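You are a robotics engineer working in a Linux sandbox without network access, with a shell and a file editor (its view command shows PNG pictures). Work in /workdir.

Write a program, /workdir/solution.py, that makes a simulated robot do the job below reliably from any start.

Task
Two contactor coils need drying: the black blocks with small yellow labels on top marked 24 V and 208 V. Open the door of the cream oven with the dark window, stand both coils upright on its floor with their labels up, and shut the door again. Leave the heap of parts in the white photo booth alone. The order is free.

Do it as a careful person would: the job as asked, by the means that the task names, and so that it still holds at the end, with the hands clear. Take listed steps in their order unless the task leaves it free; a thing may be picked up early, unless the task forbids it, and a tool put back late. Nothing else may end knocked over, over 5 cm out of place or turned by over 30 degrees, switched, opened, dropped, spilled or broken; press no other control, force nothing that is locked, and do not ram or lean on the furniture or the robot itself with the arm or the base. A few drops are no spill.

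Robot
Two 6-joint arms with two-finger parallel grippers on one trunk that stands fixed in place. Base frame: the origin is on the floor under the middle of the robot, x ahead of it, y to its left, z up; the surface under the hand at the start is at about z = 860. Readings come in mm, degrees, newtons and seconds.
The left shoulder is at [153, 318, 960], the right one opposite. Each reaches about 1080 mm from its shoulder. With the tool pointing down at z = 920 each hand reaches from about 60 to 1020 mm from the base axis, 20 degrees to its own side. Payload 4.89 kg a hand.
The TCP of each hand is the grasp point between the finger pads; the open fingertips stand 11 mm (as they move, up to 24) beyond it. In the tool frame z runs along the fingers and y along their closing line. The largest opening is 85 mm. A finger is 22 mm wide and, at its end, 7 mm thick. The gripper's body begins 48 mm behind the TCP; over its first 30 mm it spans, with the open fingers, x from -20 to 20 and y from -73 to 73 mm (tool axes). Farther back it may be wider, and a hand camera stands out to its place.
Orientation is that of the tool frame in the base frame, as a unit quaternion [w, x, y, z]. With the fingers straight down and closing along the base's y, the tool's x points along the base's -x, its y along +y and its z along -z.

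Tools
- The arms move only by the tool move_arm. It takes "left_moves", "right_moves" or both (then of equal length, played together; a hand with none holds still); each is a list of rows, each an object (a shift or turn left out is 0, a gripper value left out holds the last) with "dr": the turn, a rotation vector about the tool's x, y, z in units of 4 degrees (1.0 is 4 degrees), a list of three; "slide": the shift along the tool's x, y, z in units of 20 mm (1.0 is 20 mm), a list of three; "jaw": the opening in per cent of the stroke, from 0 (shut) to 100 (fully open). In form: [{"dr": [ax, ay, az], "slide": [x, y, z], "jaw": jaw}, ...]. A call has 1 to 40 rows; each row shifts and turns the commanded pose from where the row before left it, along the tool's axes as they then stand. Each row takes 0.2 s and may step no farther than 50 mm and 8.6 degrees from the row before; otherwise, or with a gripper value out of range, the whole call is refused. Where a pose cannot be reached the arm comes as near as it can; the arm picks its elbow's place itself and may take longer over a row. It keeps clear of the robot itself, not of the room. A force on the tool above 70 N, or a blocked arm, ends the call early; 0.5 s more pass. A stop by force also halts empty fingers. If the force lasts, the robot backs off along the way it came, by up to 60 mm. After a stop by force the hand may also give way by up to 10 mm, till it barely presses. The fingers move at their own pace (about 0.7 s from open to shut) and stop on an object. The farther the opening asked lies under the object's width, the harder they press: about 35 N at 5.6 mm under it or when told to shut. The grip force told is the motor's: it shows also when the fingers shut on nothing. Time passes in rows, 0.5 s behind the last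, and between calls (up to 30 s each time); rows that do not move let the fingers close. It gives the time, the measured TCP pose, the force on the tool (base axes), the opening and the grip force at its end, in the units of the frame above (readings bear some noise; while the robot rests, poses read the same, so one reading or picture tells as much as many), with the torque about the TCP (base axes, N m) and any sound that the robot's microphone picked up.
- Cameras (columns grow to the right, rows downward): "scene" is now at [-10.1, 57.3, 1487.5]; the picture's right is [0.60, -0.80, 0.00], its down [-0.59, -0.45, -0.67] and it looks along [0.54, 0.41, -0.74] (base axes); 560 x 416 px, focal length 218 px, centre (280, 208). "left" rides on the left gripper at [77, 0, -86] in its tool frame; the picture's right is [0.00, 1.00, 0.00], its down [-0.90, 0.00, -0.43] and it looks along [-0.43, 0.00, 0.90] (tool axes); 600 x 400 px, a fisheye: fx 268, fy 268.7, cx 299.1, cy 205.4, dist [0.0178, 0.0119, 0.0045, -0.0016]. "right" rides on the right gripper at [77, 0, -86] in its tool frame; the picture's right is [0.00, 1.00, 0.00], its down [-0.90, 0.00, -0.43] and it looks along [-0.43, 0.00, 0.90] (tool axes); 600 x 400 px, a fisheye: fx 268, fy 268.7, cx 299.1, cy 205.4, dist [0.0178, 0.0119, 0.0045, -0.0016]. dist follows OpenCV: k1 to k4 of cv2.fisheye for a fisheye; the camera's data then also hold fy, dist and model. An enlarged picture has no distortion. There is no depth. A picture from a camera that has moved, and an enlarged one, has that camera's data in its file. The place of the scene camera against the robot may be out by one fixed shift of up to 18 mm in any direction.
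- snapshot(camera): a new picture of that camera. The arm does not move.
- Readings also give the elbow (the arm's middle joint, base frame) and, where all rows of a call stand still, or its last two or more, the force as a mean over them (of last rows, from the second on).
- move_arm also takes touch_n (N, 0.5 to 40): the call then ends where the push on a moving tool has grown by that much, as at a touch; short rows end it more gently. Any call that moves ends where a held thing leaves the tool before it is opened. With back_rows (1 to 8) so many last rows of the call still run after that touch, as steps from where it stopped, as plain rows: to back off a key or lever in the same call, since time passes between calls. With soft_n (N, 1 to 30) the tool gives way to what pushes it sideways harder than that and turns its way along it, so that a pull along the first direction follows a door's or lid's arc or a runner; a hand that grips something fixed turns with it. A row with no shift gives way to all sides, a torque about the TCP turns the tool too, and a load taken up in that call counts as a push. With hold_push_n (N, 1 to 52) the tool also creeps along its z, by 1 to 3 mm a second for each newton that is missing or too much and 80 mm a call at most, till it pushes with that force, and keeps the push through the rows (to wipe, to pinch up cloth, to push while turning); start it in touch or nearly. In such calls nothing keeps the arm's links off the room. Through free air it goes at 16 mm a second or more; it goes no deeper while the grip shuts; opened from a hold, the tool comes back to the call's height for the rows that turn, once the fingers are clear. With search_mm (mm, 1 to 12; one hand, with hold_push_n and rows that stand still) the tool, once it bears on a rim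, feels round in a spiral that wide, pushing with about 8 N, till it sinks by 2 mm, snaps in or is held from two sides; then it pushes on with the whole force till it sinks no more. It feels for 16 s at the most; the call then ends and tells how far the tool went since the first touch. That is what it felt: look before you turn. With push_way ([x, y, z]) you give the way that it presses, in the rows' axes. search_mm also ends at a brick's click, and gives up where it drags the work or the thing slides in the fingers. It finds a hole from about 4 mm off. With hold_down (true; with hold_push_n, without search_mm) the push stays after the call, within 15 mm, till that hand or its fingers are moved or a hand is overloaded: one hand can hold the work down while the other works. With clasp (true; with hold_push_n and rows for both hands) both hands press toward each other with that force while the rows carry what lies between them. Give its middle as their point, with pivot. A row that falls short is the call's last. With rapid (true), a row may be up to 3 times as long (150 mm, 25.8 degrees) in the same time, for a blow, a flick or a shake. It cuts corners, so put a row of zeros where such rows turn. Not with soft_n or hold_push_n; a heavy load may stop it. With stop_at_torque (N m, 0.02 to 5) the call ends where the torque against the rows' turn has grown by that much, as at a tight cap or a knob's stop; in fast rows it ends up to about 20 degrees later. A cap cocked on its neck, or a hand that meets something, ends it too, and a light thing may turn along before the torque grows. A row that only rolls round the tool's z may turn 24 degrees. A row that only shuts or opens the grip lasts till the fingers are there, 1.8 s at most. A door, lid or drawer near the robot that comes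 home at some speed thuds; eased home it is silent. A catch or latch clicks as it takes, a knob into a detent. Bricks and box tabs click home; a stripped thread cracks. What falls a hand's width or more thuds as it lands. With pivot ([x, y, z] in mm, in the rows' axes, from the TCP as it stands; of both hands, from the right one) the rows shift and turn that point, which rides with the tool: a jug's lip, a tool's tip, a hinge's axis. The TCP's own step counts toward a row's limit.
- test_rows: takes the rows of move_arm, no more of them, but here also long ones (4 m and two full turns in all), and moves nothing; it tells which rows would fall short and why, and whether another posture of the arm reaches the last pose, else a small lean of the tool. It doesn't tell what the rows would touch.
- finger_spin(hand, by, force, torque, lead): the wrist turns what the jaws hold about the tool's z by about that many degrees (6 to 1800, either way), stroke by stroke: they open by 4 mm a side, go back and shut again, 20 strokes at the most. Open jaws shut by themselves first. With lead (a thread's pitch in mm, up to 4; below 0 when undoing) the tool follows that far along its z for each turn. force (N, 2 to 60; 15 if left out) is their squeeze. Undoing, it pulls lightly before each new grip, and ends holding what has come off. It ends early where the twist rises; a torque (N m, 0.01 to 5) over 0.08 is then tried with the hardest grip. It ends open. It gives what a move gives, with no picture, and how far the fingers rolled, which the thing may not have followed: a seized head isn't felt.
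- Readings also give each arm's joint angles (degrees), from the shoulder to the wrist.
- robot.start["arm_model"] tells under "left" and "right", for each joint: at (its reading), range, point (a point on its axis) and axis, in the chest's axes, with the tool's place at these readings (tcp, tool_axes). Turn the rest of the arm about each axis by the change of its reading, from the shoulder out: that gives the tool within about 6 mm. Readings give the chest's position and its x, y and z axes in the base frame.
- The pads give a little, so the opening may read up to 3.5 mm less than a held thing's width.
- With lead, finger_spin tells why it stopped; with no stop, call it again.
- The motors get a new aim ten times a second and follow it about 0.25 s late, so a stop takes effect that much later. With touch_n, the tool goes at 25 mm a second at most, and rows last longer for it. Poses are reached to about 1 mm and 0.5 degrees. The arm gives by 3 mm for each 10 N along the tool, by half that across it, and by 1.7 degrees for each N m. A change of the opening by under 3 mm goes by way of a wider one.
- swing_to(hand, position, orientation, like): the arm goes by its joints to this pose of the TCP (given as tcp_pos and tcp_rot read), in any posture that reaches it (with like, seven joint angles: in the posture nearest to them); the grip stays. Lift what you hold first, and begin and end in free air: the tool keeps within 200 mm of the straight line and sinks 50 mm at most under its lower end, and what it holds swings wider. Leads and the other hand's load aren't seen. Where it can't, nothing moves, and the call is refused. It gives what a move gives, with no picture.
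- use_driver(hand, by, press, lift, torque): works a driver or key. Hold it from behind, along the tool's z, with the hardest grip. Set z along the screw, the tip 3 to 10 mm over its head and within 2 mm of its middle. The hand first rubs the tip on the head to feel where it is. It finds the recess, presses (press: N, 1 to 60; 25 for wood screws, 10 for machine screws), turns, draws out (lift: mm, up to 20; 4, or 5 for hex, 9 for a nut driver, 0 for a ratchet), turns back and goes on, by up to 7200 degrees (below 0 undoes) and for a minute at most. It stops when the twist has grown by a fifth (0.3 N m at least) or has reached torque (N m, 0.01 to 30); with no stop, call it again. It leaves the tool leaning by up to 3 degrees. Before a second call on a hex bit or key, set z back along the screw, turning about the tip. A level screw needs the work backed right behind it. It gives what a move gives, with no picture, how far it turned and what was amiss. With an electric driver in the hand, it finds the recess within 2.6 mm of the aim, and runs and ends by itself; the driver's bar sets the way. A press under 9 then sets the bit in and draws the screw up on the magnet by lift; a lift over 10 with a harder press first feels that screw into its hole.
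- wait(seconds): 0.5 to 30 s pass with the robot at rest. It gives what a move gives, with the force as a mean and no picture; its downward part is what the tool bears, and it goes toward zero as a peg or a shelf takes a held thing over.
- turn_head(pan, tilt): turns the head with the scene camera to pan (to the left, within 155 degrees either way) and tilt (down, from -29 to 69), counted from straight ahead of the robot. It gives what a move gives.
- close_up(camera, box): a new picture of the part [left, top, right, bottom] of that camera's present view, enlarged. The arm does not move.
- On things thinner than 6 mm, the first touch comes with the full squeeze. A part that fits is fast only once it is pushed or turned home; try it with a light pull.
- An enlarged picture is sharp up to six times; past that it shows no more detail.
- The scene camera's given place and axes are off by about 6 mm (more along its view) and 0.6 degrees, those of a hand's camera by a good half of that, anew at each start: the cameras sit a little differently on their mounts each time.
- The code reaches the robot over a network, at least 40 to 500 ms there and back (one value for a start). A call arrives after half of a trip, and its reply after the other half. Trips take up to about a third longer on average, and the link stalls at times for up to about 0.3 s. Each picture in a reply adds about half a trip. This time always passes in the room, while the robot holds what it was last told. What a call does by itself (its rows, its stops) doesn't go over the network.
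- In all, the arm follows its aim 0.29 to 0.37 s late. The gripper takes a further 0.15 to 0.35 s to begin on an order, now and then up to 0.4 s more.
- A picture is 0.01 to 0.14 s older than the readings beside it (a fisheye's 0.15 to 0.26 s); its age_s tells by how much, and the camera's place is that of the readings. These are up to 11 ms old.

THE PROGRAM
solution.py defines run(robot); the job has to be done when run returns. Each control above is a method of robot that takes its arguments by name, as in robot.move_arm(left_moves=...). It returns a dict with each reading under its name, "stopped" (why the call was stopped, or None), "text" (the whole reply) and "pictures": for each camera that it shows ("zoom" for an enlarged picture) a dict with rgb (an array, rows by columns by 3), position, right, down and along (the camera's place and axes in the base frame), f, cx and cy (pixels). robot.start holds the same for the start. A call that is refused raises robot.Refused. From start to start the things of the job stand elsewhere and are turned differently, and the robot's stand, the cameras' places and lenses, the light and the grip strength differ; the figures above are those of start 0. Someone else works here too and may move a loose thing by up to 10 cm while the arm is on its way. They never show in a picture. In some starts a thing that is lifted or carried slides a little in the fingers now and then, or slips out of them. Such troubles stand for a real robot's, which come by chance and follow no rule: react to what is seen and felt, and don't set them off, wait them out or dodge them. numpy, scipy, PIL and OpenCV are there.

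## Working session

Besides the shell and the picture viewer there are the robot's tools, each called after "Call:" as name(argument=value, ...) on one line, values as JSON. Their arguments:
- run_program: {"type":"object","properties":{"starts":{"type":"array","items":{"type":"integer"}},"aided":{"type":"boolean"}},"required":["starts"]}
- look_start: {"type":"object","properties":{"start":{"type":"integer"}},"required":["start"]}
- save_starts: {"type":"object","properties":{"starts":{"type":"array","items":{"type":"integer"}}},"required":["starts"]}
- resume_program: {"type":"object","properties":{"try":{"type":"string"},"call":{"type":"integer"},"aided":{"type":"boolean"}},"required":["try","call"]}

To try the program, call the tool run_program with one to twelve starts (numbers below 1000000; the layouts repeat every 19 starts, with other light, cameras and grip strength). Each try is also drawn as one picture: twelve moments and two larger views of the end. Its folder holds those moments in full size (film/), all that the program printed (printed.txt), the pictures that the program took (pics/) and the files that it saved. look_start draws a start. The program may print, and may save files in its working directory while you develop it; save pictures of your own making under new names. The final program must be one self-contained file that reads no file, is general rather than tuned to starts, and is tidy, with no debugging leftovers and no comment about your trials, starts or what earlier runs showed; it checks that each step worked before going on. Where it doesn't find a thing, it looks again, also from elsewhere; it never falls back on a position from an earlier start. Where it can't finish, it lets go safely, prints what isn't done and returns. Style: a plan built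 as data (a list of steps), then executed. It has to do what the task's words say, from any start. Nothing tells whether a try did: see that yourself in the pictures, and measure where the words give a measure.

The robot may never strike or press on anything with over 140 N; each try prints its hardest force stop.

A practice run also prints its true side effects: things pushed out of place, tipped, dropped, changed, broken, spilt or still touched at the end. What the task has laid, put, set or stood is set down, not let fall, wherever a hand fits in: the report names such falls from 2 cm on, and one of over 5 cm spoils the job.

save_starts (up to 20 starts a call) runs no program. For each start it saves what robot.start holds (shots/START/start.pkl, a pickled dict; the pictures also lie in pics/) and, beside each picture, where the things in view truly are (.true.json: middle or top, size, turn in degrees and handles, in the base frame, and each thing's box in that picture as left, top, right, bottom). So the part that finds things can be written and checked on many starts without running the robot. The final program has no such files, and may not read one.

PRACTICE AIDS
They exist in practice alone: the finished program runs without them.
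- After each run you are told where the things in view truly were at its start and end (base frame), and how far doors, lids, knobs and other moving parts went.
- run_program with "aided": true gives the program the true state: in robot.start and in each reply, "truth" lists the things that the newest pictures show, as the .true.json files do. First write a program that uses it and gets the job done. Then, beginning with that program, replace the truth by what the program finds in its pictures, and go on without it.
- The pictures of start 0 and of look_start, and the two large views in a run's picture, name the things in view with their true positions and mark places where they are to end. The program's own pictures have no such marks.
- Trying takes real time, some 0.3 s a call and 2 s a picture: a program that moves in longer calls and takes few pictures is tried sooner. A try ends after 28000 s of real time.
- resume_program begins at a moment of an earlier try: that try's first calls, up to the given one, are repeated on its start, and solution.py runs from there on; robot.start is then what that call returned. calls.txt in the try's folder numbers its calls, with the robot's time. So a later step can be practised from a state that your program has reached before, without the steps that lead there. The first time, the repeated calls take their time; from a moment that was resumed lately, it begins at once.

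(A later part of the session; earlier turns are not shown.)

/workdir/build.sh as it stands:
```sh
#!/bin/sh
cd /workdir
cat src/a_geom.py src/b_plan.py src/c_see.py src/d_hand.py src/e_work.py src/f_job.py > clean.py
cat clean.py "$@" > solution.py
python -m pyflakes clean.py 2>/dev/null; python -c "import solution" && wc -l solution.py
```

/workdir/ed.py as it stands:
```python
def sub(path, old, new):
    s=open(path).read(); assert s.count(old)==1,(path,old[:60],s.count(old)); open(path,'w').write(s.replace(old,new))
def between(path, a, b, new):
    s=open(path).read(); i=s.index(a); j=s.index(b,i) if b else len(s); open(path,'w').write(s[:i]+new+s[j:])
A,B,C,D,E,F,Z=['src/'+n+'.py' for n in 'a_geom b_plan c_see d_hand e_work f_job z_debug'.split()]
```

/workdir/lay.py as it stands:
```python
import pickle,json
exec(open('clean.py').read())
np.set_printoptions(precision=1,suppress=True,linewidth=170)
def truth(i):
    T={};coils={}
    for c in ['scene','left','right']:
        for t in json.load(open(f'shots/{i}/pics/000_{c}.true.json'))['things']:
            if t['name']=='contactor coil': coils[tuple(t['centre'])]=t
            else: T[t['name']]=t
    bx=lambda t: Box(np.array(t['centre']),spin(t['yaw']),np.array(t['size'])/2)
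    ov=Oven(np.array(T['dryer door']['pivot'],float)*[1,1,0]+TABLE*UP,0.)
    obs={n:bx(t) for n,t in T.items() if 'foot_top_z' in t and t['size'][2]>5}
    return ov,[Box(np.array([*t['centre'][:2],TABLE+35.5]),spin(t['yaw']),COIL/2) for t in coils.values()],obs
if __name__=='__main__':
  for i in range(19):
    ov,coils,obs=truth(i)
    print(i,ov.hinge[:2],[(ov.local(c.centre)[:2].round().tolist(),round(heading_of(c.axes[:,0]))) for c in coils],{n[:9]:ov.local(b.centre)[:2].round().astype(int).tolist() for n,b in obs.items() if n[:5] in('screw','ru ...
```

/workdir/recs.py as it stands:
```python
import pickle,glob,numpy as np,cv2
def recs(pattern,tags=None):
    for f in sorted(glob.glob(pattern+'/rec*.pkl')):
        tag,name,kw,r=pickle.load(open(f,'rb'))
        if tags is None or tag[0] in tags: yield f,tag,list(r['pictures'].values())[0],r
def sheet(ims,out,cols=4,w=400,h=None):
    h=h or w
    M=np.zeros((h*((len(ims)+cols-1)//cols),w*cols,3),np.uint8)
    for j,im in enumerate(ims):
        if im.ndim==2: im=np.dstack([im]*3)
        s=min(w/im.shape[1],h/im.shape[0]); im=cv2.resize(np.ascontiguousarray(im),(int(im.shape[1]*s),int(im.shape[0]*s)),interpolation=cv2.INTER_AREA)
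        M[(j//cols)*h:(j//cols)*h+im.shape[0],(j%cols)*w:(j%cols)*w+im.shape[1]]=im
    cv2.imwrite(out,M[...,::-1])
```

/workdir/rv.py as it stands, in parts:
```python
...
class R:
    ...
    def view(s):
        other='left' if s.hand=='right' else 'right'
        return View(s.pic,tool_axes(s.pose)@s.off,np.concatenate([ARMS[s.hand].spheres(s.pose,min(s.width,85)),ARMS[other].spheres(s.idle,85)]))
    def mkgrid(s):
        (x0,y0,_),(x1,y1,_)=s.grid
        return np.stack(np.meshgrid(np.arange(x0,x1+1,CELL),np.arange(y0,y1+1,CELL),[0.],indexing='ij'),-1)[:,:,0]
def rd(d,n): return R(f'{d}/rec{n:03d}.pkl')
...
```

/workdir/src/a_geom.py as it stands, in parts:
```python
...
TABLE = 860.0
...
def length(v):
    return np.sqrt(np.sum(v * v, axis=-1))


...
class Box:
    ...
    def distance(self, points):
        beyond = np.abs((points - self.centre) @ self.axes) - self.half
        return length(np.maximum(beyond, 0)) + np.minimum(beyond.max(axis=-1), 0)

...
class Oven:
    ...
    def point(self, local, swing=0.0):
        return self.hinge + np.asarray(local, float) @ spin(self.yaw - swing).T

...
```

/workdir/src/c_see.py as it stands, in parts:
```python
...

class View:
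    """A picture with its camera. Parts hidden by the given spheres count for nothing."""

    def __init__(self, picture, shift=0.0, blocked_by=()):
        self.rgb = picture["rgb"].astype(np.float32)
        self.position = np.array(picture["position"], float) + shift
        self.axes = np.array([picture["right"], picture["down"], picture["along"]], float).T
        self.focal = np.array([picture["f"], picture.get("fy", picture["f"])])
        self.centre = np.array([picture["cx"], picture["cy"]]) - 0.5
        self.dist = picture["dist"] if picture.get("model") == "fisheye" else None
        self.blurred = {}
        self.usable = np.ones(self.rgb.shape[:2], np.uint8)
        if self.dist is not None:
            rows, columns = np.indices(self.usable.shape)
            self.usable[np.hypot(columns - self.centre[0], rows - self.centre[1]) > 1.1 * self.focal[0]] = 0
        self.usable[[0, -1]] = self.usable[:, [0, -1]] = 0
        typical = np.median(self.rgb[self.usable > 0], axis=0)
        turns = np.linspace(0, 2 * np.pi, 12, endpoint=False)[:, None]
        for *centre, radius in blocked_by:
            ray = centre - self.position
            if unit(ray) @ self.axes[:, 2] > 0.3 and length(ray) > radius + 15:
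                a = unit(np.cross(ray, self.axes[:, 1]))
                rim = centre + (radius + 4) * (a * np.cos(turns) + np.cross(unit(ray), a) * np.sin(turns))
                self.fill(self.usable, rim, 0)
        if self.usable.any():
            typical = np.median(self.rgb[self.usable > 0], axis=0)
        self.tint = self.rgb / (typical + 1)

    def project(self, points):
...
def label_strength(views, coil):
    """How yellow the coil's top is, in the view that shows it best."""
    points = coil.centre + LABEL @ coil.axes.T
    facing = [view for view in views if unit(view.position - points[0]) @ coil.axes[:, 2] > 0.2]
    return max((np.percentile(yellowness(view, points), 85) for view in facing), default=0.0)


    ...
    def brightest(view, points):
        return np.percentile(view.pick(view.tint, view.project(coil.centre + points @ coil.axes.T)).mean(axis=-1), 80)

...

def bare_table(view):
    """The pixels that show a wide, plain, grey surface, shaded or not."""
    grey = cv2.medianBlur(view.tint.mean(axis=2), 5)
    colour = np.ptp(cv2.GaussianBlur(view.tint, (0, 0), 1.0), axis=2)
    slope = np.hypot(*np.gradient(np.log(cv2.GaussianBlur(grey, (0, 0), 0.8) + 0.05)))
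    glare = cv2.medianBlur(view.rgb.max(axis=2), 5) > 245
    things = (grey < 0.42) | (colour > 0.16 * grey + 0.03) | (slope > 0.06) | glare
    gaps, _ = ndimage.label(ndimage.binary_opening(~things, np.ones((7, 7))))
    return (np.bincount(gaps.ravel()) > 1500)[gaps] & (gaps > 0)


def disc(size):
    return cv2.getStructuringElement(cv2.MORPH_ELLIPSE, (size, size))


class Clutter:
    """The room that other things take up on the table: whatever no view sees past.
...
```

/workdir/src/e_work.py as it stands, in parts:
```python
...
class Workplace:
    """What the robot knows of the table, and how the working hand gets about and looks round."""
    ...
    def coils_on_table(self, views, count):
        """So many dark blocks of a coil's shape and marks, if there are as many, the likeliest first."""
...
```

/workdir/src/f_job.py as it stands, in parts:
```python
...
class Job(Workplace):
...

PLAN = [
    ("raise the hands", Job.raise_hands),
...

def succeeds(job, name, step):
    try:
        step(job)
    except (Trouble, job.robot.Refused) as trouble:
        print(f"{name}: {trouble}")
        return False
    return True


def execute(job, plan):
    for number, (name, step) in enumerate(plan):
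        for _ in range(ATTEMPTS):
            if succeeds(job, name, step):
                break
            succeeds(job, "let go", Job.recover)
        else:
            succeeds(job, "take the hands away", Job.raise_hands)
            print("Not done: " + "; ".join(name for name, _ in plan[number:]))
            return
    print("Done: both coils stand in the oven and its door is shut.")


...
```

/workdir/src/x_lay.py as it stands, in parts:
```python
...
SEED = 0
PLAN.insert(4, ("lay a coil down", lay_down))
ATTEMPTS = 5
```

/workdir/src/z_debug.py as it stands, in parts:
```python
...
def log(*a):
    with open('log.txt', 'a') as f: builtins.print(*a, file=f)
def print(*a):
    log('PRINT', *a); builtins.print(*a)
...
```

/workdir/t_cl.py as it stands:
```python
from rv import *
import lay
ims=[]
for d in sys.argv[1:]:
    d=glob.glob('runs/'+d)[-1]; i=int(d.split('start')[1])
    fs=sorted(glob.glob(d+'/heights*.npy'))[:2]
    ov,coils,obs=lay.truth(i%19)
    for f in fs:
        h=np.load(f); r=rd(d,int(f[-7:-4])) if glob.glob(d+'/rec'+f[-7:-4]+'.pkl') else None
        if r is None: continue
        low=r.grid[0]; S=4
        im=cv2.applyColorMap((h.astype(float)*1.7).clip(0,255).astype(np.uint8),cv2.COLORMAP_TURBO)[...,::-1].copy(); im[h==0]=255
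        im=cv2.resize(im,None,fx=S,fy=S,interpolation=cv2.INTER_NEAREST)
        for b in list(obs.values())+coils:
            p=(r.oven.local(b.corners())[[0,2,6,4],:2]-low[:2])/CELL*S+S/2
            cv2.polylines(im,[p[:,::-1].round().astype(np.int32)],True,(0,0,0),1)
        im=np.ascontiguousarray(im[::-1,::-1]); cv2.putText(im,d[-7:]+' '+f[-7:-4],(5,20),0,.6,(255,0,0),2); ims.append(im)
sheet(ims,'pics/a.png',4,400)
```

Call:
run_program(starts=[19,22,23,24,26,28,29,32], aided=true)

```text
start 19: the program ran to its end; ended at 264 s after 92 calls; force stops 0; side effects: none; picture: runs/019_start19/film.png
truly, at the start (base frame, mm): dryer door middle [730.0, 247.0, 988.0], turned to 0.0 degrees (shut 0.0, open 110.0); contactor coil middle [282.0, 274.0, 896.0], turned 99.0 degrees; coil dryer chamber top [840.0, 243.0, 900.0], turned -90.0 degrees; contactor coil middle [398.0, 184.0, 896.0], turned 75.0 degrees; lid middle [470.0, -20.0, 949.0], turned -90.0 degrees; screw jar middle [470.0, -20.0, 906.0], turned -90.0 degrees; test card middle [310.0, -25.0, 860.0], turned 0.0 degrees; rubber stamp middle [554.0, -40.0, 899.0], turned -80.0 degrees; kitchen scale middle [400.0, -200.0, 869.0], turned -90.0 degrees; dryer heat dial middle [731.0, 100.0, 986.0], turned to -50.0 degrees (shut -50.0, open 50.0); ink pad middle [639.0, -30.0, 866.0], turned -90.0 degrees; kitchen scale tare button middle [314.0, -255.0, 879.0], slid to -0.0 (shut 0.0, open 2.0); dryer heat switch middle [726.0, 100.0, 915.0], turned to -25.0 degrees (shut -25.0, open 25.0)
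truly, at the end (base frame, mm): dryer door middle [730.0, 247.0, 988.0], turned to 0.0 degrees (shut 0.0, open 110.0); contactor coil middle [790.0, 224.0, 936.0], turned 10.0 degrees; coil dryer chamber top [840.0, 243.0, 900.0], turned -90.0 degrees; contactor coil middle [791.0, 293.0, 936.0], turned 35.0 degrees; kitchen scale tare button middle [314.0, -255.0, 879.0], slid to -0.0 (shut 0.0, open 2.0); kitchen scale middle [400.0, -200.0, 869.0], turned -90.0 degrees; label roll middle [600.0, -300.0, 886.0], turned -90.0 degrees; lid middle [470.0, -20.0, 949.0], turned -90.0 degrees
truly, parts that move: dryer door turns from 0 (shut) to 110 (open) degrees: 0 at the start, 0 to 107 on the way, 0 at the end; dryer heat dial turns from -50 (shut) to 50 (open) degrees: -50 at the start, -50 to -50 on the way, -50 at the end; kitchen scale tare button slides from 0 (shut) to 2 (open) mm: -0 at the start, -0 to -0 on the way, -0 at the end; dryer heat switch turns from -25 (shut) to 25 (open) degrees: -25 at the start, -25 to -25 on the way, -25 at the end; printer power switch turns from -25 (shut) to 25 (open) degrees: -25 at the start, -25 to -25 on the way, -25 at the end; print key slides from 0 (shut) to 4 (open) mm: -0 at the start, -0 to -0 on the way, -0 at the end; printer lid turns from 0 (shut) to 105 (open) degrees: -0 at the start, -0 to -0 on the way, -0 at the end
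Done: both coils stand in the oven and its door is shut.

start 22: the program ran to its end; ended at 273 s after 101 calls; force stops 0; side effects: none; picture: runs/019_start22/film.png
truly, at the start (base frame, mm): dryer door middle [780.0, 297.0, 988.0], turned to 0.0 degrees (shut 0.0, open 110.0); contactor coil middle [602.0, -63.0, 896.0], turned 98.0 degrees; coil dryer chamber top [890.0, 293.0, 900.0], turned -90.0 degrees; contactor coil middle [468.0, 316.0, 896.0], turned -29.0 degrees; lid middle [520.0, 30.0, 949.0], turned -90.0 degrees; screw jar middle [520.0, 30.0, 906.0], turned -90.0 degrees; kitchen scale middle [450.0, -150.0, 869.0], turned -90.0 degrees; test card middle [360.0, 25.0, 860.0], turned 0.0 degrees; rubber stamp middle [682.0, 10.0, 899.0], turned -80.0 degrees; kitchen scale tare button middle [364.0, -205.0, 879.0], slid to -0.0 (shut 0.0, open 2.0); printer power switch middle [757.0, -126.0, 945.0], turned to -25.0 degrees (shut -25.0, open 25.0); dryer heat dial middle [781.0, 150.0, 986.0], turned to -50.0 degrees (shut -50.0, open 50.0); label roll middle [650.0, -250.0, 886.0], turned -90.0 degrees; print key middle [762.0, -190.0, 935.0], slid to -0.0 (shut 0.0, open 4.0); ink pad middle [767.0, 20.0, 866.0], turned -90.0 degrees; dryer heat switch middle [776.0, 150.0, 915.0], turned to -25.0 degrees (shut -25.0, open 25.0)
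truly, at the end (base frame, mm): dryer door middle [780.0, 297.0, 988.0], turned to -0.0 degrees (shut 0.0, open 110.0); contactor coil middle [837.0, 282.0, 936.0], turned 10.0 degrees; coil dryer chamber top [890.0, 293.0, 900.0], turned -90.0 degrees; contactor coil middle [840.0, 344.0, 936.0], turned -151.0 degrees; kitchen scale tare button middle [364.0, -205.0, 879.0], slid to -0.0 (shut 0.0, open 2.0); kitchen scale middle [450.0, -150.0, 869.0], turned -90.0 degrees; lid middle [520.0, 30.0, 949.0], turned -90.0 degrees
truly, parts that move: dryer door turns from 0 (shut) to 110 (open) degrees: 0 at the start, 0 to 108.2 on the way, -0 at the end; kitchen scale tare button slides from 0 (shut) to 2 (open) mm: -0 at the start, -0 to -0 on the way, -0 at the end; printer power switch turns from -25 (shut) to 25 (open) degrees: -25 at the start, -25 to -25 on the way, -25 at the end; dryer heat dial turns from -50 (shut) to 50 (open) degrees: -50 at the start, -50 to -50 on the way, -50 at the end; print key slides from 0 (shut) to 4 (open) mm: -0 at the start, -0 to -0 on the way, -0 at the end; dryer heat switch turns from -25 (shut) to 25 (open) degrees: -25 at the start, -25 to -25 on the way, -25 at the end; printer lid turns from 0 (shut) to 105 (open) degrees: -0 at the start, -0 to -0 on the way, -0 at the end
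Done: both coils stand in the oven and its door is shut.

start 23: the program ran to its end; ended at 357 s after 127 calls; force stops 0; side effects: none; picture: runs/019_start23/film.png
truly, at the start (base frame, mm): dryer door middle [730.0, 247.0, 988.0], turned to 0.0 degrees (shut 0.0, open 110.0); contactor coil middle [316.0, 163.0, 896.0], turned -19.0 degrees; coil dryer chamber top [840.0, 243.0, 900.0], turned -90.0 degrees; contactor coil middle [253.0, 226.0, 896.0], turned -91.0 degrees; lid middle [470.0, -20.0, 949.0], turned -90.0 degrees; screw jar middle [470.0, -20.0, 906.0], turned -90.0 degrees; rubber stamp middle [600.0, -75.0, 899.0], turned -80.0 degrees; dryer heat dial middle [731.0, 100.0, 986.0], turned to -50.0 degrees (shut -50.0, open 50.0); test card middle [310.0, -25.0, 860.0], turned 0.0 degrees; kitchen scale middle [400.0, -200.0, 869.0], turned -90.0 degrees; ink pad middle [685.0, -65.0, 866.0], turned -90.0 degrees; printer power switch middle [707.0, -176.0, 945.0], turned to -25.0 degrees (shut -25.0, open 25.0); dryer heat switch middle [726.0, 100.0, 915.0], turned to -25.0 degrees (shut -25.0, open 25.0); print key middle [712.0, -240.0, 935.0], slid to -0.0 (shut 0.0, open 4.0); kitchen scale tare button middle [314.0, -255.0, 879.0], slid to -0.0 (shut 0.0, open 2.0); label roll middle [600.0, -300.0, 886.0], turned -90.0 degrees
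truly, at the end (base frame, mm): dryer door middle [730.0, 247.0, 988.0], turned to 0.0 degrees (shut 0.0, open 110.0); contactor coil middle [781.0, 292.0, 936.0], turned -150.0 degrees; coil dryer chamber top [840.0, 243.0, 900.0], turned -90.0 degrees; contactor coil middle [787.0, 224.0, 936.0], turned -170.0 degrees; kitchen scale tare button middle [314.0, -255.0, 879.0], slid to -0.0 (shut 0.0, open 2.0); kitchen scale middle [400.0, -200.0, 869.0], turned -90.0 degrees; label roll middle [600.0, -300.0, 886.0], turned -90.0 degrees; lid middle [470.0, -20.0, 949.0], turned -90.0 degrees
truly, parts that move: dryer door turns from 0 (shut) to 110 (open) degrees: 0 at the start, 0 to 106.5 on the way, 0 at the end; dryer heat dial turns from -50 (shut) to 50 (open) degrees: -50 at the start, -50 to -50 on the way, -50 at the end; printer power switch turns from -25 (shut) to 25 (open) degrees: -25 at the start, -25 to -25 on the way, -25 at the end; dryer heat switch turns from -25 (shut) to 25 (open) degrees: -25 at the start, -25 to -25 on the way, -25 at the end; print key slides from 0 (shut) to 4 (open) mm: -0 at the start, -0 to -0 on the way, -0 at the end; kitchen scale tare button slides from 0 (shut) to 2 (open) mm: -0 at the start, -0 to -0 on the way, -0 at the end; printer lid turns from 0 (shut) to 105 (open) degrees: -0 at the start, -0 to -0 on the way, -0 at the end
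stand the second coil in the oven: no way to move a coil to a better place
stand the second coil in the oven: no way to move a coil to a better place
Done: both coils stand in the oven and its door is shut.

start 24: the program ran to its end; ended at 247 s after 92 calls; force stops 0; side effects: none; picture: runs/019_start24/film.png
truly, at the start (base frame, mm): dryer door middle [880.0, 297.0, 988.0], turned to 0.0 degrees (shut 0.0, open 110.0); contactor coil middle [588.0, 344.0, 896.0], turned 14.0 degrees; coil dryer chamber top [990.0, 293.0, 900.0], turned -90.0 degrees; contactor coil middle [477.0, 330.0, 896.0], turned 85.0 degrees; lid middle [620.0, 30.0, 949.0], turned -90.0 degrees; test card middle [460.0, 25.0, 860.0], turned 0.0 degrees; screw jar middle [620.0, 30.0, 906.0], turned -90.0 degrees; kitchen scale tare button middle [464.0, -205.0, 879.0], slid to -0.0 (shut 0.0, open 2.0); kitchen scale middle [550.0, -150.0, 869.0], turned -90.0 degrees
truly, at the end (base frame, mm): dryer door middle [880.0, 297.0, 988.0], turned to -0.0 degrees (shut 0.0, open 110.0); contactor coil middle [938.0, 276.0, 936.0], turned 11.0 degrees; coil dryer chamber top [990.0, 293.0, 900.0], turned -90.0 degrees; contactor coil middle [937.0, 343.0, 936.0], turned 30.0 degrees; kitchen scale tare button middle [464.0, -205.0, 879.0], slid to -0.0 (shut 0.0, open 2.0); kitchen scale middle [550.0, -150.0, 869.0], turned -90.0 degrees
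truly, parts that move: dryer door turns from 0 (shut) to 110 (open) degrees: 0 at the start, 0 to 105.2 on the way, -0 at the end; kitchen scale tare button slides from 0 (shut) to 2 (open) mm: -0 at the start, -0 to -0 on the way, -0 at the end; dryer heat dial turns from -50 (shut) to 50 (open) degrees: -50 at the start, -50 to -50 on the way, -50 at the end; printer power switch turns from -25 (shut) to 25 (open) degrees: -25 at the start, -25 to -25 on the way, -25 at the end; dryer heat switch turns from -25 (shut) to 25 (open) degrees: -25 at the start, -25 to -25 on the way, -25 at the end; print key slides from 0 (shut) to 4 (open) mm: -0 at the start, -0 to -0 on the way, -0 at the end; printer lid turns from 0 (shut) to 105 (open) degrees: -0 at the start, -0 to -0 on the way, -0 at the end
Done: both coils stand in the oven and its door is shut.

start 26: the program ran to its end; ended at 504 s after 207 calls; force stops 0; side effects: none; picture: runs/019_start26/film.png
truly, at the start (base frame, mm): dryer door middle [829.0, -252.0, 988.0], turned to 0.0 degrees (shut 0.0, open 110.0); contactor coil middle [720.0, -438.0, 896.0], turned 156.0 degrees; coil dryer chamber top [940.0, -257.0, 900.0], turned -90.0 degrees; contactor coil middle [552.0, -183.0, 896.0], turned 78.0 degrees; lid middle [570.0, -520.0, 949.0], turned -90.0 degrees; screw jar middle [570.0, -520.0, 906.0], turned -90.0 degrees; test card middle [410.0, -525.0, 860.0], turned 0.0 degrees; rubber stamp middle [666.0, -540.0, 899.0], turned -80.0 degrees; kitchen scale middle [500.0, -700.0, 869.0], turned -90.0 degrees; ink pad middle [751.0, -530.0, 866.0], turned -90.0 degrees; dryer heat dial middle [831.0, -400.0, 986.0], turned to -50.0 degrees (shut -50.0, open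 50.0); kitchen scale tare button middle [414.0, -755.0, 879.0], slid to -0.0 (shut 0.0, open 2.0); printer power switch middle [807.0, -676.0, 945.0], turned to -25.0 degrees (shut -25.0, open 25.0); dryer heat switch middle [826.0, -400.0, 915.0], turned to -25.0 degrees (shut -25.0, open 25.0); label roll middle [700.0, -800.0, 886.0], turned -90.0 degrees; print key middle [812.0, -740.0, 935.0], slid to -0.0 (shut 0.0, open 4.0)
truly, at the end (base frame, mm): dryer door middle [829.0, -252.0, 988.0], turned to -0.0 degrees (shut 0.0, open 110.0); contactor coil middle [888.0, -208.0, 936.0], turned -165.0 degrees; coil dryer chamber top [940.0, -257.0, 900.0], turned -90.0 degrees; contactor coil middle [889.0, -284.0, 936.0], turned -1.0 degrees; lid middle [570.0, -520.0, 949.0], turned -90.0 degrees; test card middle [410.0, -525.0, 860.0], turned 0.0 degrees; screw jar middle [570.0, -520.0, 906.0], turned -90.0 degrees
truly, parts that move: dryer door turns from 0 (shut) to 110 (open) degrees: 0 at the start, 0 to 106.3 on the way, -0 at the end; dryer heat dial turns from -50 (shut) to 50 (open) degrees: -50 at the start, -50 to -50 on the way, -50 at the end; kitchen scale tare button slides from 0 (shut) to 2 (open) mm: -0 at the start, -0 to -0 on the way, -0 at the end; printer power switch turns from -25 (shut) to 25 (open) degrees: -25 at the start, -25 to -25 on the way, -25 at the end; dryer heat switch turns from -25 (shut) to 25 (open) degrees: -25 at the start, -25 to -25 on the way, -25 at the end; print key slides from 0 (shut) to 4 (open) mm: -0 at the start, -0 to -0 on the way, -0 at the end; printer lid turns from 0 (shut) to 105 (open) degrees: -0 at the start, -0 to -0 on the way, -0 at the end
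stand the first coil in the oven: the coil has slid too far in the fingers
stand the first coil in the oven: the coil has slid too far in the fingers
stand the first coil in the oven: the coil has slid too far in the fingers
stand the second coil in the oven: the coil has slid too far in the fingers
stand the second coil in the oven: the coil has slid too far in the fingers
Done: both coils stand in the oven and its door is shut.

start 28: the program ran to its end; ended at 361 s after 121 calls; force stops 0; side effects: none; picture: runs/019_start28/film.png
truly, at the start (base frame, mm): dryer door middle [730.0, 247.0, 988.0], turned to 0.0 degrees (shut 0.0, open 110.0); contactor coil middle [256.0, 264.0, 896.0], turned -12.0 degrees; coil dryer chamber top [840.0, 243.0, 900.0], turned -90.0 degrees; contactor coil middle [459.0, 201.0, 896.0], turned -48.0 degrees; lid middle [470.0, -20.0, 949.0], turned -90.0 degrees; screw jar middle [470.0, -20.0, 906.0], turned -90.0 degrees; test card middle [310.0, -25.0, 860.0], turned 0.0 degrees; rubber stamp middle [600.0, 34.0, 899.0], turned -80.0 degrees; kitchen scale middle [400.0, -200.0, 869.0], turned -90.0 degrees; dryer heat dial middle [731.0, 100.0, 986.0], turned to -50.0 degrees (shut -50.0, open 50.0); kitchen scale tare button middle [314.0, -255.0, 879.0], slid to -0.0 (shut 0.0, open 2.0)
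truly, at the end (base frame, mm): dryer door middle [730.0, 247.0, 988.0], turned to 0.0 degrees (shut 0.0, open 110.0); contactor coil middle [789.0, 223.0, 936.0], turned -171.0 degrees; coil dryer chamber top [840.0, 243.0, 900.0], turned -90.0 degrees; contactor coil middle [787.0, 291.0, 936.0], turned -146.0 degrees; kitchen scale tare button middle [314.0, -255.0, 879.0], slid to -0.0 (shut 0.0, open 2.0); kitchen scale middle [400.0, -200.0, 869.0], turned -90.0 degrees; label roll middle [600.0, -300.0, 886.0], turned -90.0 degrees; lid middle [470.0, -20.0, 949.0], turned -90.0 degrees
truly, parts that move: dryer door turns from 0 (shut) to 110 (open) degrees: 0 at the start, 0 to 105.8 on the way, 0 at the end; dryer heat dial turns from -50 (shut) to 50 (open) degrees: -50 at the start, -50 to -50 on the way, -50 at the end; kitchen scale tare button slides from 0 (shut) to 2 (open) mm: -0 at the start, -0 to -0 on the way, -0 at the end; dryer heat switch turns from -25 (shut) to 25 (open) degrees: -25 at the start, -25 to -25 on the way, -25 at the end; printer power switch turns from -25 (shut) to 25 (open) degrees: -25 at the start, -25 to -25 on the way, -25 at the end; print key slides from 0 (shut) to 4 (open) mm: -0 at the start, -0 to -0 on the way, -0 at the end; printer lid turns from 0 (shut) to 105 (open) degrees: -0 at the start, -0 to -0 on the way, -0 at the end
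Done: both coils stand in the oven and its door is shut.

start 29: the program ran to its end; ended at 321 s after 112 calls; force stops 0; side effects: none; picture: runs/019_start29/film.png
truly, at the start (base frame, mm): dryer door middle [829.0, -252.0, 988.0], turned to 0.0 degrees (shut 0.0, open 110.0); contactor coil middle [461.0, -252.0, 896.0], turned 29.0 degrees; coil dryer chamber top [940.0, -257.0, 900.0], turned -90.0 degrees; contactor coil middle [465.0, -446.0, 896.0], turned -28.0 degrees; lid middle [570.0, -520.0, 949.0], turned -90.0 degrees; test card middle [410.0, -525.0, 860.0], turned 0.0 degrees; screw jar middle [570.0, -520.0, 906.0], turned -90.0 degrees; kitchen scale middle [500.0, -700.0, 869.0], turned -90.0 degrees; kitchen scale tare button middle [414.0, -755.0, 879.0], slid to -0.0 (shut 0.0, open 2.0)
truly, at the end (base frame, mm): dryer door middle [829.0, -252.0, 988.0], turned to 0.0 degrees (shut 0.0, open 110.0); contactor coil middle [886.0, -299.0, 936.0], turned -8.0 degrees; coil dryer chamber top [940.0, -257.0, 900.0], turned -90.0 degrees; contactor coil middle [883.0, -206.0, 936.0], turned 15.0 degrees; lid middle [570.0, -520.0, 949.0], turned -90.0 degrees; test card middle [410.0, -525.0, 860.0], turned 0.0 degrees; screw jar middle [570.0, -520.0, 906.0], turned -90.0 degrees
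truly, parts that move: dryer door turns from 0 (shut) to 110 (open) degrees: 0 at the start, 0 to 106.6 on the way, 0 at the end; kitchen scale tare button slides from 0 (shut) to 2 (open) mm: -0 at the start, -0 to -0 on the way, -0 at the end; dryer heat dial turns from -50 (shut) to 50 (open) degrees: -50 at the start, -50 to -50 on the way, -50 at the end; dryer heat switch turns from -25 (shut) to 25 (open) degrees: -25 at the start, -25 to -25 on the way, -25 at the end; printer power switch turns from -25 (shut) to 25 (open) degrees: -25 at the start, -25 to -25 on the way, -25 at the end; print key slides from 0 (shut) to 4 (open) mm: -0 at the start, -0 to -0 on the way, -0 at the end; printer lid turns from 0 (shut) to 105 (open) degrees: -0 at the start, -0 to -0 on the way, -0 at the end
Done: both coils stand in the oven and its door is shut.

start 32: the program ran to its end; ended at 262 s after 92 calls; force stops 0; side effects: none; picture: runs/019_start32/film.png
truly, at the start (base frame, mm): dryer door middle [929.0, 348.0, 988.0], turned to 0.0 degrees (shut 0.0, open 110.0); contactor coil middle [458.0, 157.0, 896.0], turned 172.0 degrees; coil dryer chamber top [1040.0, 343.0, 900.0], turned -90.0 degrees; contactor coil middle [705.0, 165.0, 896.0], turned 158.0 degrees; kitchen scale tare button middle [514.0, -155.0, 879.0], slid to -0.0 (shut 0.0, open 2.0); test card middle [510.0, 75.0, 860.0], turned 0.0 degrees; lid middle [670.0, 80.0, 949.0], turned -90.0 degrees; kitchen scale middle [600.0, -100.0, 869.0], turned -90.0 degrees; screw jar middle [670.0, 80.0, 906.0], turned -90.0 degrees
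truly, at the end (base frame, mm): dryer door middle [929.0, 348.0, 988.0], turned to -0.0 degrees (shut 0.0, open 110.0); contactor coil middle [986.0, 323.0, 936.0], turned -170.0 degrees; coil dryer chamber top [1040.0, 343.0, 900.0], turned -90.0 degrees; contactor coil middle [988.0, 393.0, 936.0], turned -150.0 degrees; kitchen scale tare button middle [514.0, -155.0, 879.0], slid to -0.0 (shut 0.0, open 2.0)
truly, parts that move: dryer door turns from 0 (shut) to 110 (open) degrees: 0 at the start, 0 to 105 on the way, -0 at the end; kitchen scale tare button slides from 0 (shut) to 2 (open) mm: -0 at the start, -0 to -0 on the way, -0 at the end; dryer heat dial turns from -50 (shut) to 50 (open) degrees: -50 at the start, -50 to -50 on the way, -50 at the end; dryer heat switch turns from -25 (shut) to 25 (open) degrees: -25 at the start, -25 to -25 on the way, -25 at the end; printer power switch turns from -25 (shut) to 25 (open) degrees: -25 at the start, -25 to -25 on the way, -25 at the end; print key slides from 0 (shut) to 4 (open) mm: -0 at the start, -0 to -0 on the way, -0 at the end; printer lid turns from 0 (shut) to 105 (open) degrees: -0 at the start, -0 to -0 on the way, -0 at the end
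Done: both coils stand in the oven and its door is shut.
```

```bash
cd /workdir; for d in runs/019_start{23,26}; do echo $d; grep -E "plan_shift|PRINT|slide|set_down|insertion" $d/log.txt | cut -c1-190; done; for d in runs/019*; do echo $d $(grep -E "fit_oven|camera_offset|spot_oven|fit_door" $d/log.txt | awk '{print $3, $NF}' | tr '\n' ' '); done; sed -i "s/fs=sorted(glob.glob(d+'\/heights\*.npy'))\[:2\]/fs=sorted(glob.glob(d+'\/heights*.npy'))[-4:]/" t_cl.py; python t_cl.py 019_start23
```

```text
runs/019_start23
  37   90.5 plan_shift Box([-410.8 -196.9   35.5] yaw -19 tilt 0 ERR [ 0.9  1.1 -0.5] 0 tt 0) -> [[-413, -203, 76, 71, 70], [-375, -264, 80, -2, 70], [-115, -85, 76, -45, 70]] cpu 21
  48  132.6 set_down Box([-109.7  -90.4   35.5] yaw -135 tilt 0 ERR [ 1.4 -0.7 -0.5] -0 tt 0)
  55  149.6 slide [-1.5  0.2 -0.8] 0.71 true [-2.1 -0.1  0.4] tilt 0
  55  149.6 insertion 5.4 (array([ 40. , -74.1,  79.7]), array([29.8, 36. ]), np.float64(8.0))
  60  162.8 set_down Box([ 54.3 -66.   75.5] yaw -150 tilt 0 ERR [ 1.5  1.  -0.5] 0 tt 0)
  76  189.3 plan_shift Box([-472.7 -134.4   35.5] yaw -92 tilt 0 ERR [ 2.2  0.9 -0.5] -1 tt 0) -> None cpu 202
PRINT stand the second coil in the oven: no way to move a coil to a better place
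  88  241.9 plan_shift Box([-474.4 -134.3   35.5] yaw -90 tilt 0 ERR [ 0.5  1.  -0.5] 1 tt 0) -> None cpu 207
PRINT stand the second coil in the oven: no way to move a coil to a better place
 107  304.0 slide [ 3.2  0.5 -0.8] 0.70 true [-0.6  0.3  1.4] tilt 0
 107  304.0 insertion 4.9 (array([  44.9, -136.7,   79.7]), array([ 9.8, 40. ]), np.float64(8.0))
 112  317.6 set_down Box([  59.5 -134.2   75.5] yaw -170 tilt 0 ERR [ 0.4  0.8 -0.5] -0 tt 0)
PRINT Done: both coils stand in the oven and its door is shut.
runs/019_start26
  44  119.7 slide [ -1.    0.  -22.2] 0.82 true [ -2.   -0.6 -22.9] tilt 0
PRINT stand the first coil in the oven: the coil has slid too far in the fingers
  48  129.0 set_down Box([ -49.9 -151.5   35.5] yaw 9 tilt 0 ERR [ 1.9  0.2 -0.5] 1 tt 0)
  67  172.6 slide [  0.5   0.  -22.5] 0.84 true [ -0.4   0.4 -22.2] tilt 1
PRINT stand the first coil in the oven: the coil has slid too far in the fingers
  71  181.4 set_down Box([ -42.1 -133.2   35.5] yaw 12 tilt 0 ERR [ 0.7 -0.5 -0.5] -0 tt 0)
  90  223.6 slide [ -0.8   0.  -20.2] 0.86 true [  1.4   0.3 -23.2] tilt 0
PRINT stand the first coil in the oven: the coil has slid too far in the fingers
  94  232.7 set_down Box([-34.6 -90.3  35.5] yaw 15 tilt 0 ERR [-0.9 -0.6 -0.5] -0 tt 0)
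 113  276.0 slide [ 4.2  1.  -6.8] 0.58 true [-1.3 -0.4  1.4] tilt 0
 113  276.0 insertion 8.0 (array([ 45.2, -70. ,  85.7]), array([15.1, 40. ]), np.float64(8.0))
 118  291.6 set_down Box([ 60.8 -65.3  75.5] yaw 15 tilt 0 ERR [ 1.4  0.5 -0.5] 0 tt 0)
 141  346.5 slide [  0.    0.  -21.5] 0.87 true [ -1.7   0.6 -22. ] tilt 0
PRINT stand the second coil in the oven: the coil has slid too far in the fingers
 145  355.7 set_down Box([ -34.9 -142.2   35.5] yaw 0 tilt 0 ERR [ 0.9  0.4 -0.5] 0 tt 0)
 164  399.2 slide [  2.2  -0.2 -19.5] 0.83 true [  1.6  -0.2 -19.9] tilt 0
PRINT stand the second coil in the oven: the coil has slid too far in the fingers
 168  408.2 set_down Box([ -35.5 -142.7   35.5] yaw 5 tilt 0 ERR [-1.6 -0.  -0.5] 0 tt 0)
 187  450.5 slide [12.2  0.  -2.2] 0.81 true [-0.9 -0.1  0. ] tilt 0
 187  450.5 insertion 9.6 (array([  43.8, -142. ,   81.2]), array([ 0.1, 36. ]), np.float64(8.0))
 192  463.7 set_down Box([  60.7 -141.7   75.5] yaw 0 tilt 0 ERR [ 0.6  0.1 -0.5] 1 tt 0)
PRINT Done: both coils stand in the oven and its door is shut.
runs/019_start19 spot_oven 0.80] camera_offset 0.75] fit_oven 0.83] fit_door 0.41] fit_door 0.86]
runs/019_start22 spot_oven 0.87] camera_offset 0.74] fit_oven 0.82] fit_door 0.35] fit_door 0.84]
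runs/019_start23 spot_oven 0.85] camera_offset 0.82] fit_oven 0.83] fit_door 0.38] fit_door 0.84]
runs/019_start24 spot_oven 0.85] camera_offset 0.71] fit_oven 0.84] fit_door 0.34] fit_door 0.86]
runs/019_start26 spot_oven 0.91] camera_offset 0.71] fit_oven 0.84] fit_door 0.38] fit_door 0.86]
runs/019_start28 spot_oven 0.82] camera_offset 0.79] fit_oven 0.82] fit_door 0.39] fit_door 0.82]
runs/019_start29 spot_oven 0.88] camera_offset 0.75] fit_oven 0.83] fit_door 0.33] fit_door 0.86]
runs/019_start32 spot_oven 0.81] camera_offset 0.73] fit_oven 0.84] fit_door 0.39] fit_door 0.87]
```

View /workdir/pics/a.png

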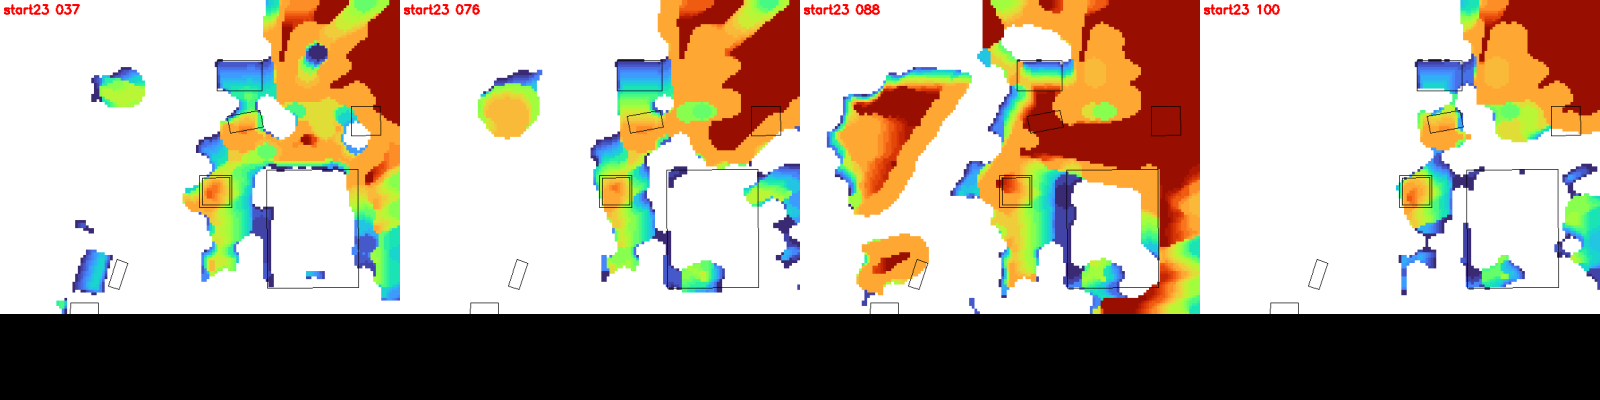

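```bash
cd /workdir; cat > t_bare.py <<'EOF'
from rv import *
ims=[];ms=[]
for a in sys.argv[1:]:
    d,ns=a.split(':')
    for n in ns.split(','):
        r=rd(glob.glob('runs/'+d)[-1],int(n)); v=r.view(); b=bare_table(v)
        im=r.pic['rgb'].copy(); ims.append(np.ascontiguousarray(im[::-1,::-1])); m=im.copy(); m[~b]=(m[~b]*.5+[127,0,0]).astype(np.uint8); ms.append(np.ascontiguousarray(m[::-1,::-1]))
        print(n,np.median(v.rgb[v.usable>0],axis=0),(v.rgb.max(2)>245)[v.usable>0].mean().round(2))
sheet(ims+ms,'pics/a.png',len(ims),420)
EOF
python t_bare.py 019_start23:82,84,86,88
```

```text
82 [191. 184. 167.] 0.34
84 [221. 217. 202.] 0.35
86 [249. 245. 229.] 0.52
88 [194. 186. 168.] 0.28
```

View /workdir/pics/a.png

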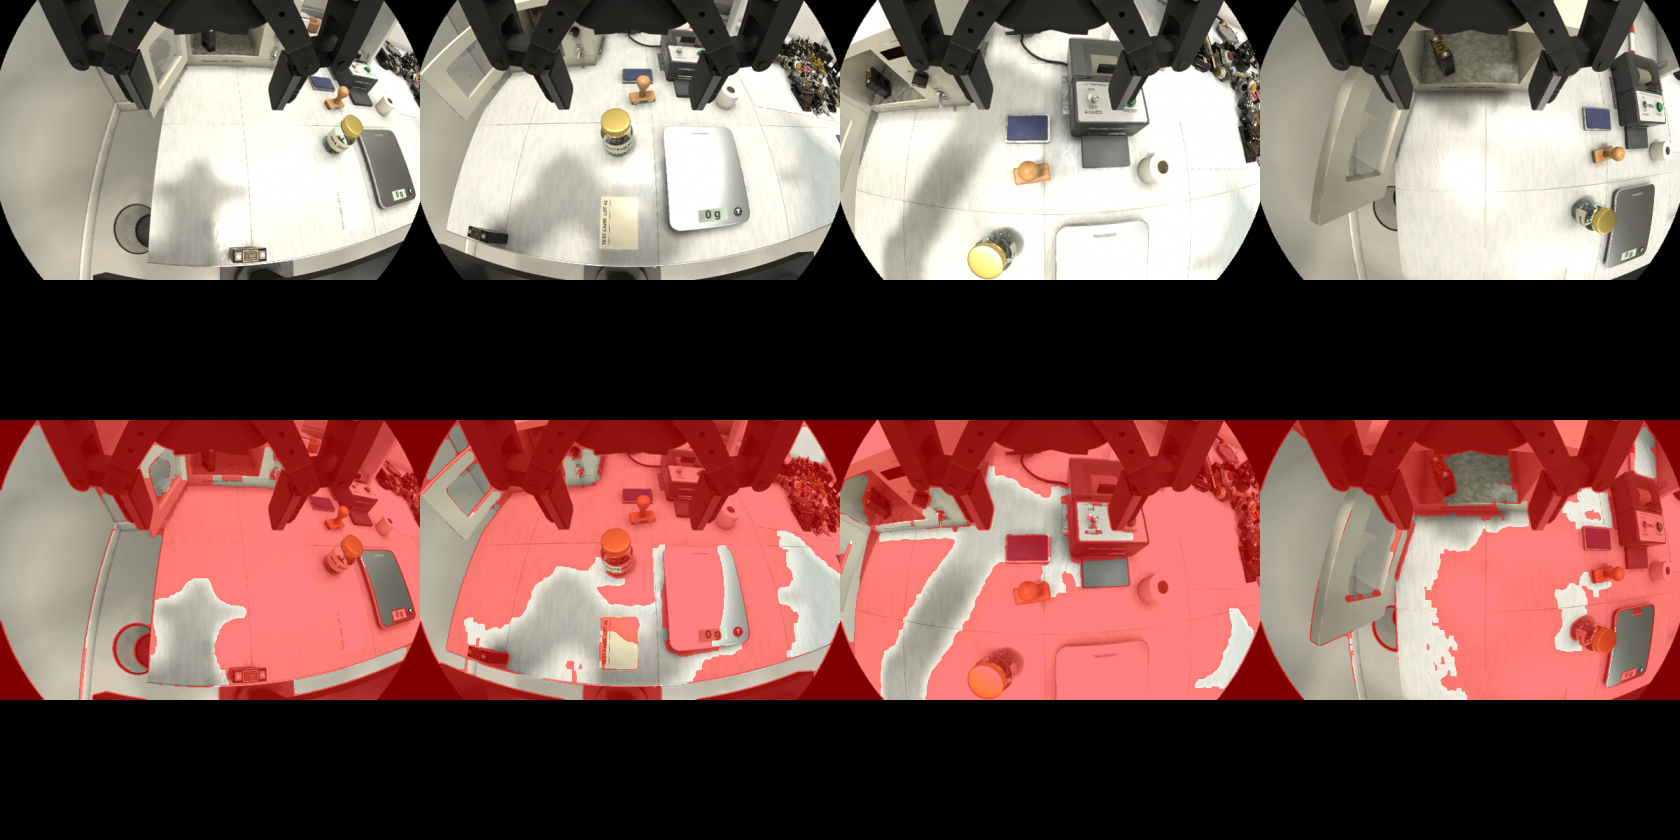

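```bash
cd /workdir; cat > e3.py <<'EOF'
from ed import *
sub(C,'''        typical = np.median(self.rgb[self.usable > 0], axis=0)
        turns =''','''        self.tint = tint_of(self.rgb, self.usable > 0)
        turns =''')
sub(C,'''        if self.usable.any():
            typical = np.median(self.rgb[self.usable > 0], axis=0)
        self.tint = self.rgb / (typical + 1)
''','''        self.tint = tint_of(self.rgb, self.usable > 0)
''')
sub(C,'''        self.tint = tint_of(self.rgb, self.usable > 0)
        turns =''','''        turns =''')
sub(C,'class View:','''def tint_of(rgb, usable):
    """The colours against the picture's typical one. An overexposed channel counts as the brightest."""
    clipped = rgb > 246
    exposed = usable & ~clipped.any(axis=2)
    if not exposed.any():
        return np.ones_like(rgb)
    cast = np.median(rgb[exposed], axis=0) + 1
    tint = rgb / (cast / cast.mean() * (np.median(rgb[usable]) + 1))
    return np.where(clipped, tint.max(axis=2, keepdims=True), tint)


class View:''')
between(C,'def bare_table(','def disc(','''def patches_over(mask, size):
    """The connected parts of a mask that have more than so many pixels."""
    parts, _ = ndimage.label(mask)
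    return (np.bincount(parts.ravel()) > size)[parts] & mask


def bare_table(view):
    """The pixels that show a wide, plain, grey surface, shaded or not."""
    grey = cv2.medianBlur(view.tint.mean(axis=2), 5)
    colour = np.ptp(cv2.GaussianBlur(view.tint, (0, 0), 1.0), axis=2)
    slope = np.hypot(*np.gradient(np.log(cv2.GaussianBlur(grey, (0, 0), 0.8) + 0.05)))
    glare = cv2.medianBlur(view.rgb.max(axis=2), 5) > 245
    things = (grey < 0.42) | (colour > 0.16 * grey + 0.03) | (slope > 0.06) | (glare & ~patches_over(glare, 3000))
    return patches_over(ndimage.binary_opening(~things, np.ones((7, 7))), 1500)


''')
between(F,'PLAN = [','def succeeds','''# Each step: what it is, what does it, and how often it may be tried.
PLAN = [
    ("raise the hands", Job.raise_hands, 2),
    ("find the oven", Job.find_oven, 4),
    ("find the coils and clear the door's way", Job.clear_doorway, 8),
    ("open the door", Job.open_door, 4),
    ("stand the first coil in the oven", partial(Job.stow, count=1), 20),
    ("stand the second coil in the oven", partial(Job.stow, count=2), 20),
    ("shut the door", Job.shut_door, 4),
    ("take the hands away", Job.raise_hands, 3),
]


''')
sub(F,'''    for number, (name, step) in enumerate(plan):
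        for _ in range(ATTEMPTS):''','''    for number, (name, step, tries) in enumerate(plan):
        for _ in range(tries):''')
sub(F,"name for name, _ in plan[number:]","name for name, *_ in plan[number:]")
sub('src/x_lay.py','''PLAN.insert(4, ("lay a coil down", lay_down))
ATTEMPTS = 5''','''PLAN.insert(4, ("lay a coil down", lay_down, 1))''')
EOF
python e3.py; ./build.sh src/z_debug.py
cat > t_sv.py <<'EOF'
from rv import *
import lay
def aug(r,g,cast):
    if g!=1 or cast is not None: r.pic=dict(r.pic,rgb=np.clip(r.pic['rgb']*g*(1 if cast is None else cast),0,255).astype(np.uint8))
    return r
def one(d,g,cast,img=False):
    i=int(d.split('start')[1]); ov,coils,obs=lay.truth(i%19)
    R_=[aug(rd(d,n),g,cast) for n in (31,33,35,37)]; r=R_[-1]; assert r.who=='survey'
    views=[x.view() for x in R_]; w=Workplace.__new__(Workplace); w.oven=r.oven; w.grid=r.mkgrid(); w.find_head=lambda c:(c,0)
    found=w.coils_on_table(views,2); err=[min(length(f.centre-c.centre) for c in coils) for f in found]
    h=Clutter(views,r.oven,w.grid,found).heights; P=r.oven.point(w.grid)
    far=np.min([Box(np.append(b.centre[:2],TABLE),b.axes,b.half).distance(P) for b in obs.values()],0)>30
    zone=far&(w.grid[...,1]>-330)&(w.grid[...,0]<-20)
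    if 'rubber stamp' not in obs: zone&=~((w.grid[...,1]<-230)&(w.grid[...,0]>-220))
    jar=length((P-ov.point([-258,-378,0]))[...,:2])<26
    return f'n{len(found)} e{max(err+[0]):.0f} l{min([label_strength(views,f) for f in found]+[1]):.2f} ph{(h[zone]>12).sum():3d} jar{(h[jar]>60).mean():.2f}'
if __name__=='__main__':
  for d in sum([sorted(glob.glob('runs/'+a)) for a in sys.argv[1:]],[]):
    med=np.median(rd(d,35).pic['rgb'][100:300,150:450],axis=(0,1))
    print(d[5:].ljust(12),med.astype(int),' | '.join(one(d,g,c) for g,c in ((1,None),(1.3,np.array([.92,1,1.08])),(1.25,np.array([1.08,1,.9])),(.6,None))),flush=True)
EOF
export OMP_NUM_THREADS=1 OPENBLAS_NUM_THREADS=1
python t_sv.py '019*' '016_start[46]' > o1.txt 2>&1 & python t_sv.py '017*' '018_start[178]' '018_start12' > o2.txt 2>&1; wait; cat o1.txt o2.txt
```

```text
1443 solution.py
019_start19  [147 144 136] n2 e3 l0.26 ph  0 jar1.00 | n2 e3 l0.24 ph  0 jar1.00 | n2 e3 l0.24 ph  0 jar1.00 | n2 e3 l0.26 ph  0 jar1.00
019_start22  [126 126 118] n2 e4 l0.25 ph  0 jar0.89 | n2 e4 l0.23 ph  0 jar0.89 | n2 e4 l0.24 ph  3 jar1.00 | n2 e4 l0.25 ph  0 jar0.89
019_start23  [168 165 153] n2 e1 l0.24 ph  0 jar1.00 | n2 e1 l0.23 ph  0 jar1.00 | n2 e1 l0.24 ph  0 jar1.00 | n2 e1 l0.25 ph  0 jar1.00
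019_start24  [143 144 138] n2 e3 l0.28 ph  0 jar1.00 | n2 e3 l0.26 ph  0 jar1.00 | n2 e3 l0.27 ph  0 jar1.00 | n2 e3 l0.28 ph  0 jar1.00
019_start26  [152 155 153] n2 e1 l0.26 ph  0 jar1.00 | n2 e1 l0.26 ph  0 jar1.00 | n2 e1 l0.26 ph  0 jar1.00 | n2 e1 l0.26 ph  0 jar1.00
019_start28  [128 135 133] n2 e1 l0.23 ph  0 jar1.00 | n2 e1 l0.21 ph  0 jar1.00 | n2 e1 l0.21 ph  0 jar1.00 | n2 e1 l0.24 ph  0 jar1.00
019_start29  [177 180 173] n2 e1 l0.20 ph  0 jar1.00 | n2 e1 l0.18 ph  0 jar1.00 | n2 e1 l0.19 ph  0 jar1.00 | n2 e1 l0.21 ph  0 jar1.00
019_start32  [129 130 121] n2 e2 l0.24 ph  0 jar1.00 | n2 e2 l0.24 ph  0 jar1.00 | n2 e2 l0.25 ph  0 jar1.00 | n2 e2 l0.24 ph  0 jar1.00
016_start4   [149 149 147] n2 e2 l0.23 ph 34 jar1.00 | n2 e2 l0.22 ph 26 jar1.00 | n2 e2 l0.23 ph 26 jar1.00 | n2 e2 l0.24 ph 26 jar1.00
016_start6   [141 141 132] n2 e2 l0.25 ph  0 jar1.00 | n2 e2 l0.24 ph  0 jar1.00 | n2 e2 l0.25 ph  0 jar1.00 | n2 e2 l0.26 ph  0 jar1.00
017_start11  [186 191 179] n2 e1 l0.24 ph143 jar1.00 | n2 e1 l0.22 ph183 jar1.00 | n2 e1 l0.23 ph183 jar1.00 | n2 e1 l0.25 ph143 jar1.00
017_start14  [157 159 152] n2 e2 l0.25 ph  0 jar1.00 | n2 e2 l0.23 ph  0 jar1.00 | n2 e2 l0.24 ph  0 jar1.00 | n2 e2 l0.25 ph  0 jar1.00
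017_start15  [193 204 202] n2 e1 l0.24 ph 42 jar1.00 | n2 e1 l0.22 ph 50 jar1.00 | n2 e1 l0.22 ph136 jar1.00 | n2 e1 l0.25 ph 42 jar1.00
017_start17  [193 198 192] n2 e4 l0.25 ph 20 jar1.00 | n2 e4 l0.23 ph 79 jar1.00 | n2 e4 l0.24 ph 52 jar1.00 | n2 e4 l0.25 ph 20 jar1.00
017_start18  [137 141 141] n2 e1 l0.24 ph  0 jar1.00 | n2 e1 l0.24 ph  0 jar1.00 | n2 e1 l0.22 ph  4 jar1.00 | n2 e1 l0.24 ph  0 jar1.00
017_start2   [134 131 123] n2 e4 l0.28 ph  0 jar1.00 | n2 e4 l0.28 ph  0 jar1.00 | n2 e4 l0.27 ph  0 jar1.00 | n2 e4 l0.28 ph  0 jar1.00
018_start1   [148 153 154] n2 e2 l0.22 ph 12 jar1.00 | n2 e2 l0.20 ph  0 jar1.00 | n2 e2 l0.21 ph  0 jar1.00 | n2 e2 l0.23 ph  0 jar1.00
018_start7   [189 181 170] n2 e3 l0.25 ph 39 jar1.00 | n2 e3 l0.22 ph117 jar1.00 | n2 e3 l0.22 ph 39 jar1.00 | n2 e3 l0.25 ph 39 jar1.00
018_start8   [136 140 137] n2 e3 l0.22 ph  0 jar1.00 | n2 e3 l0.20 ph  0 jar1.00 | n2 e3 l0.20 ph  0 jar1.00 | n2 e3 l0.23 ph  0 jar1.00
018_start12  [152 159 155] n2 e1 l0.26 ph171 jar1.00 | n2 e1 l0.25 ph170 jar1.00 | n2 e1 l0.27 ph236 jar1.00 | n2 e1 l0.27 ph171 jar1.00
```

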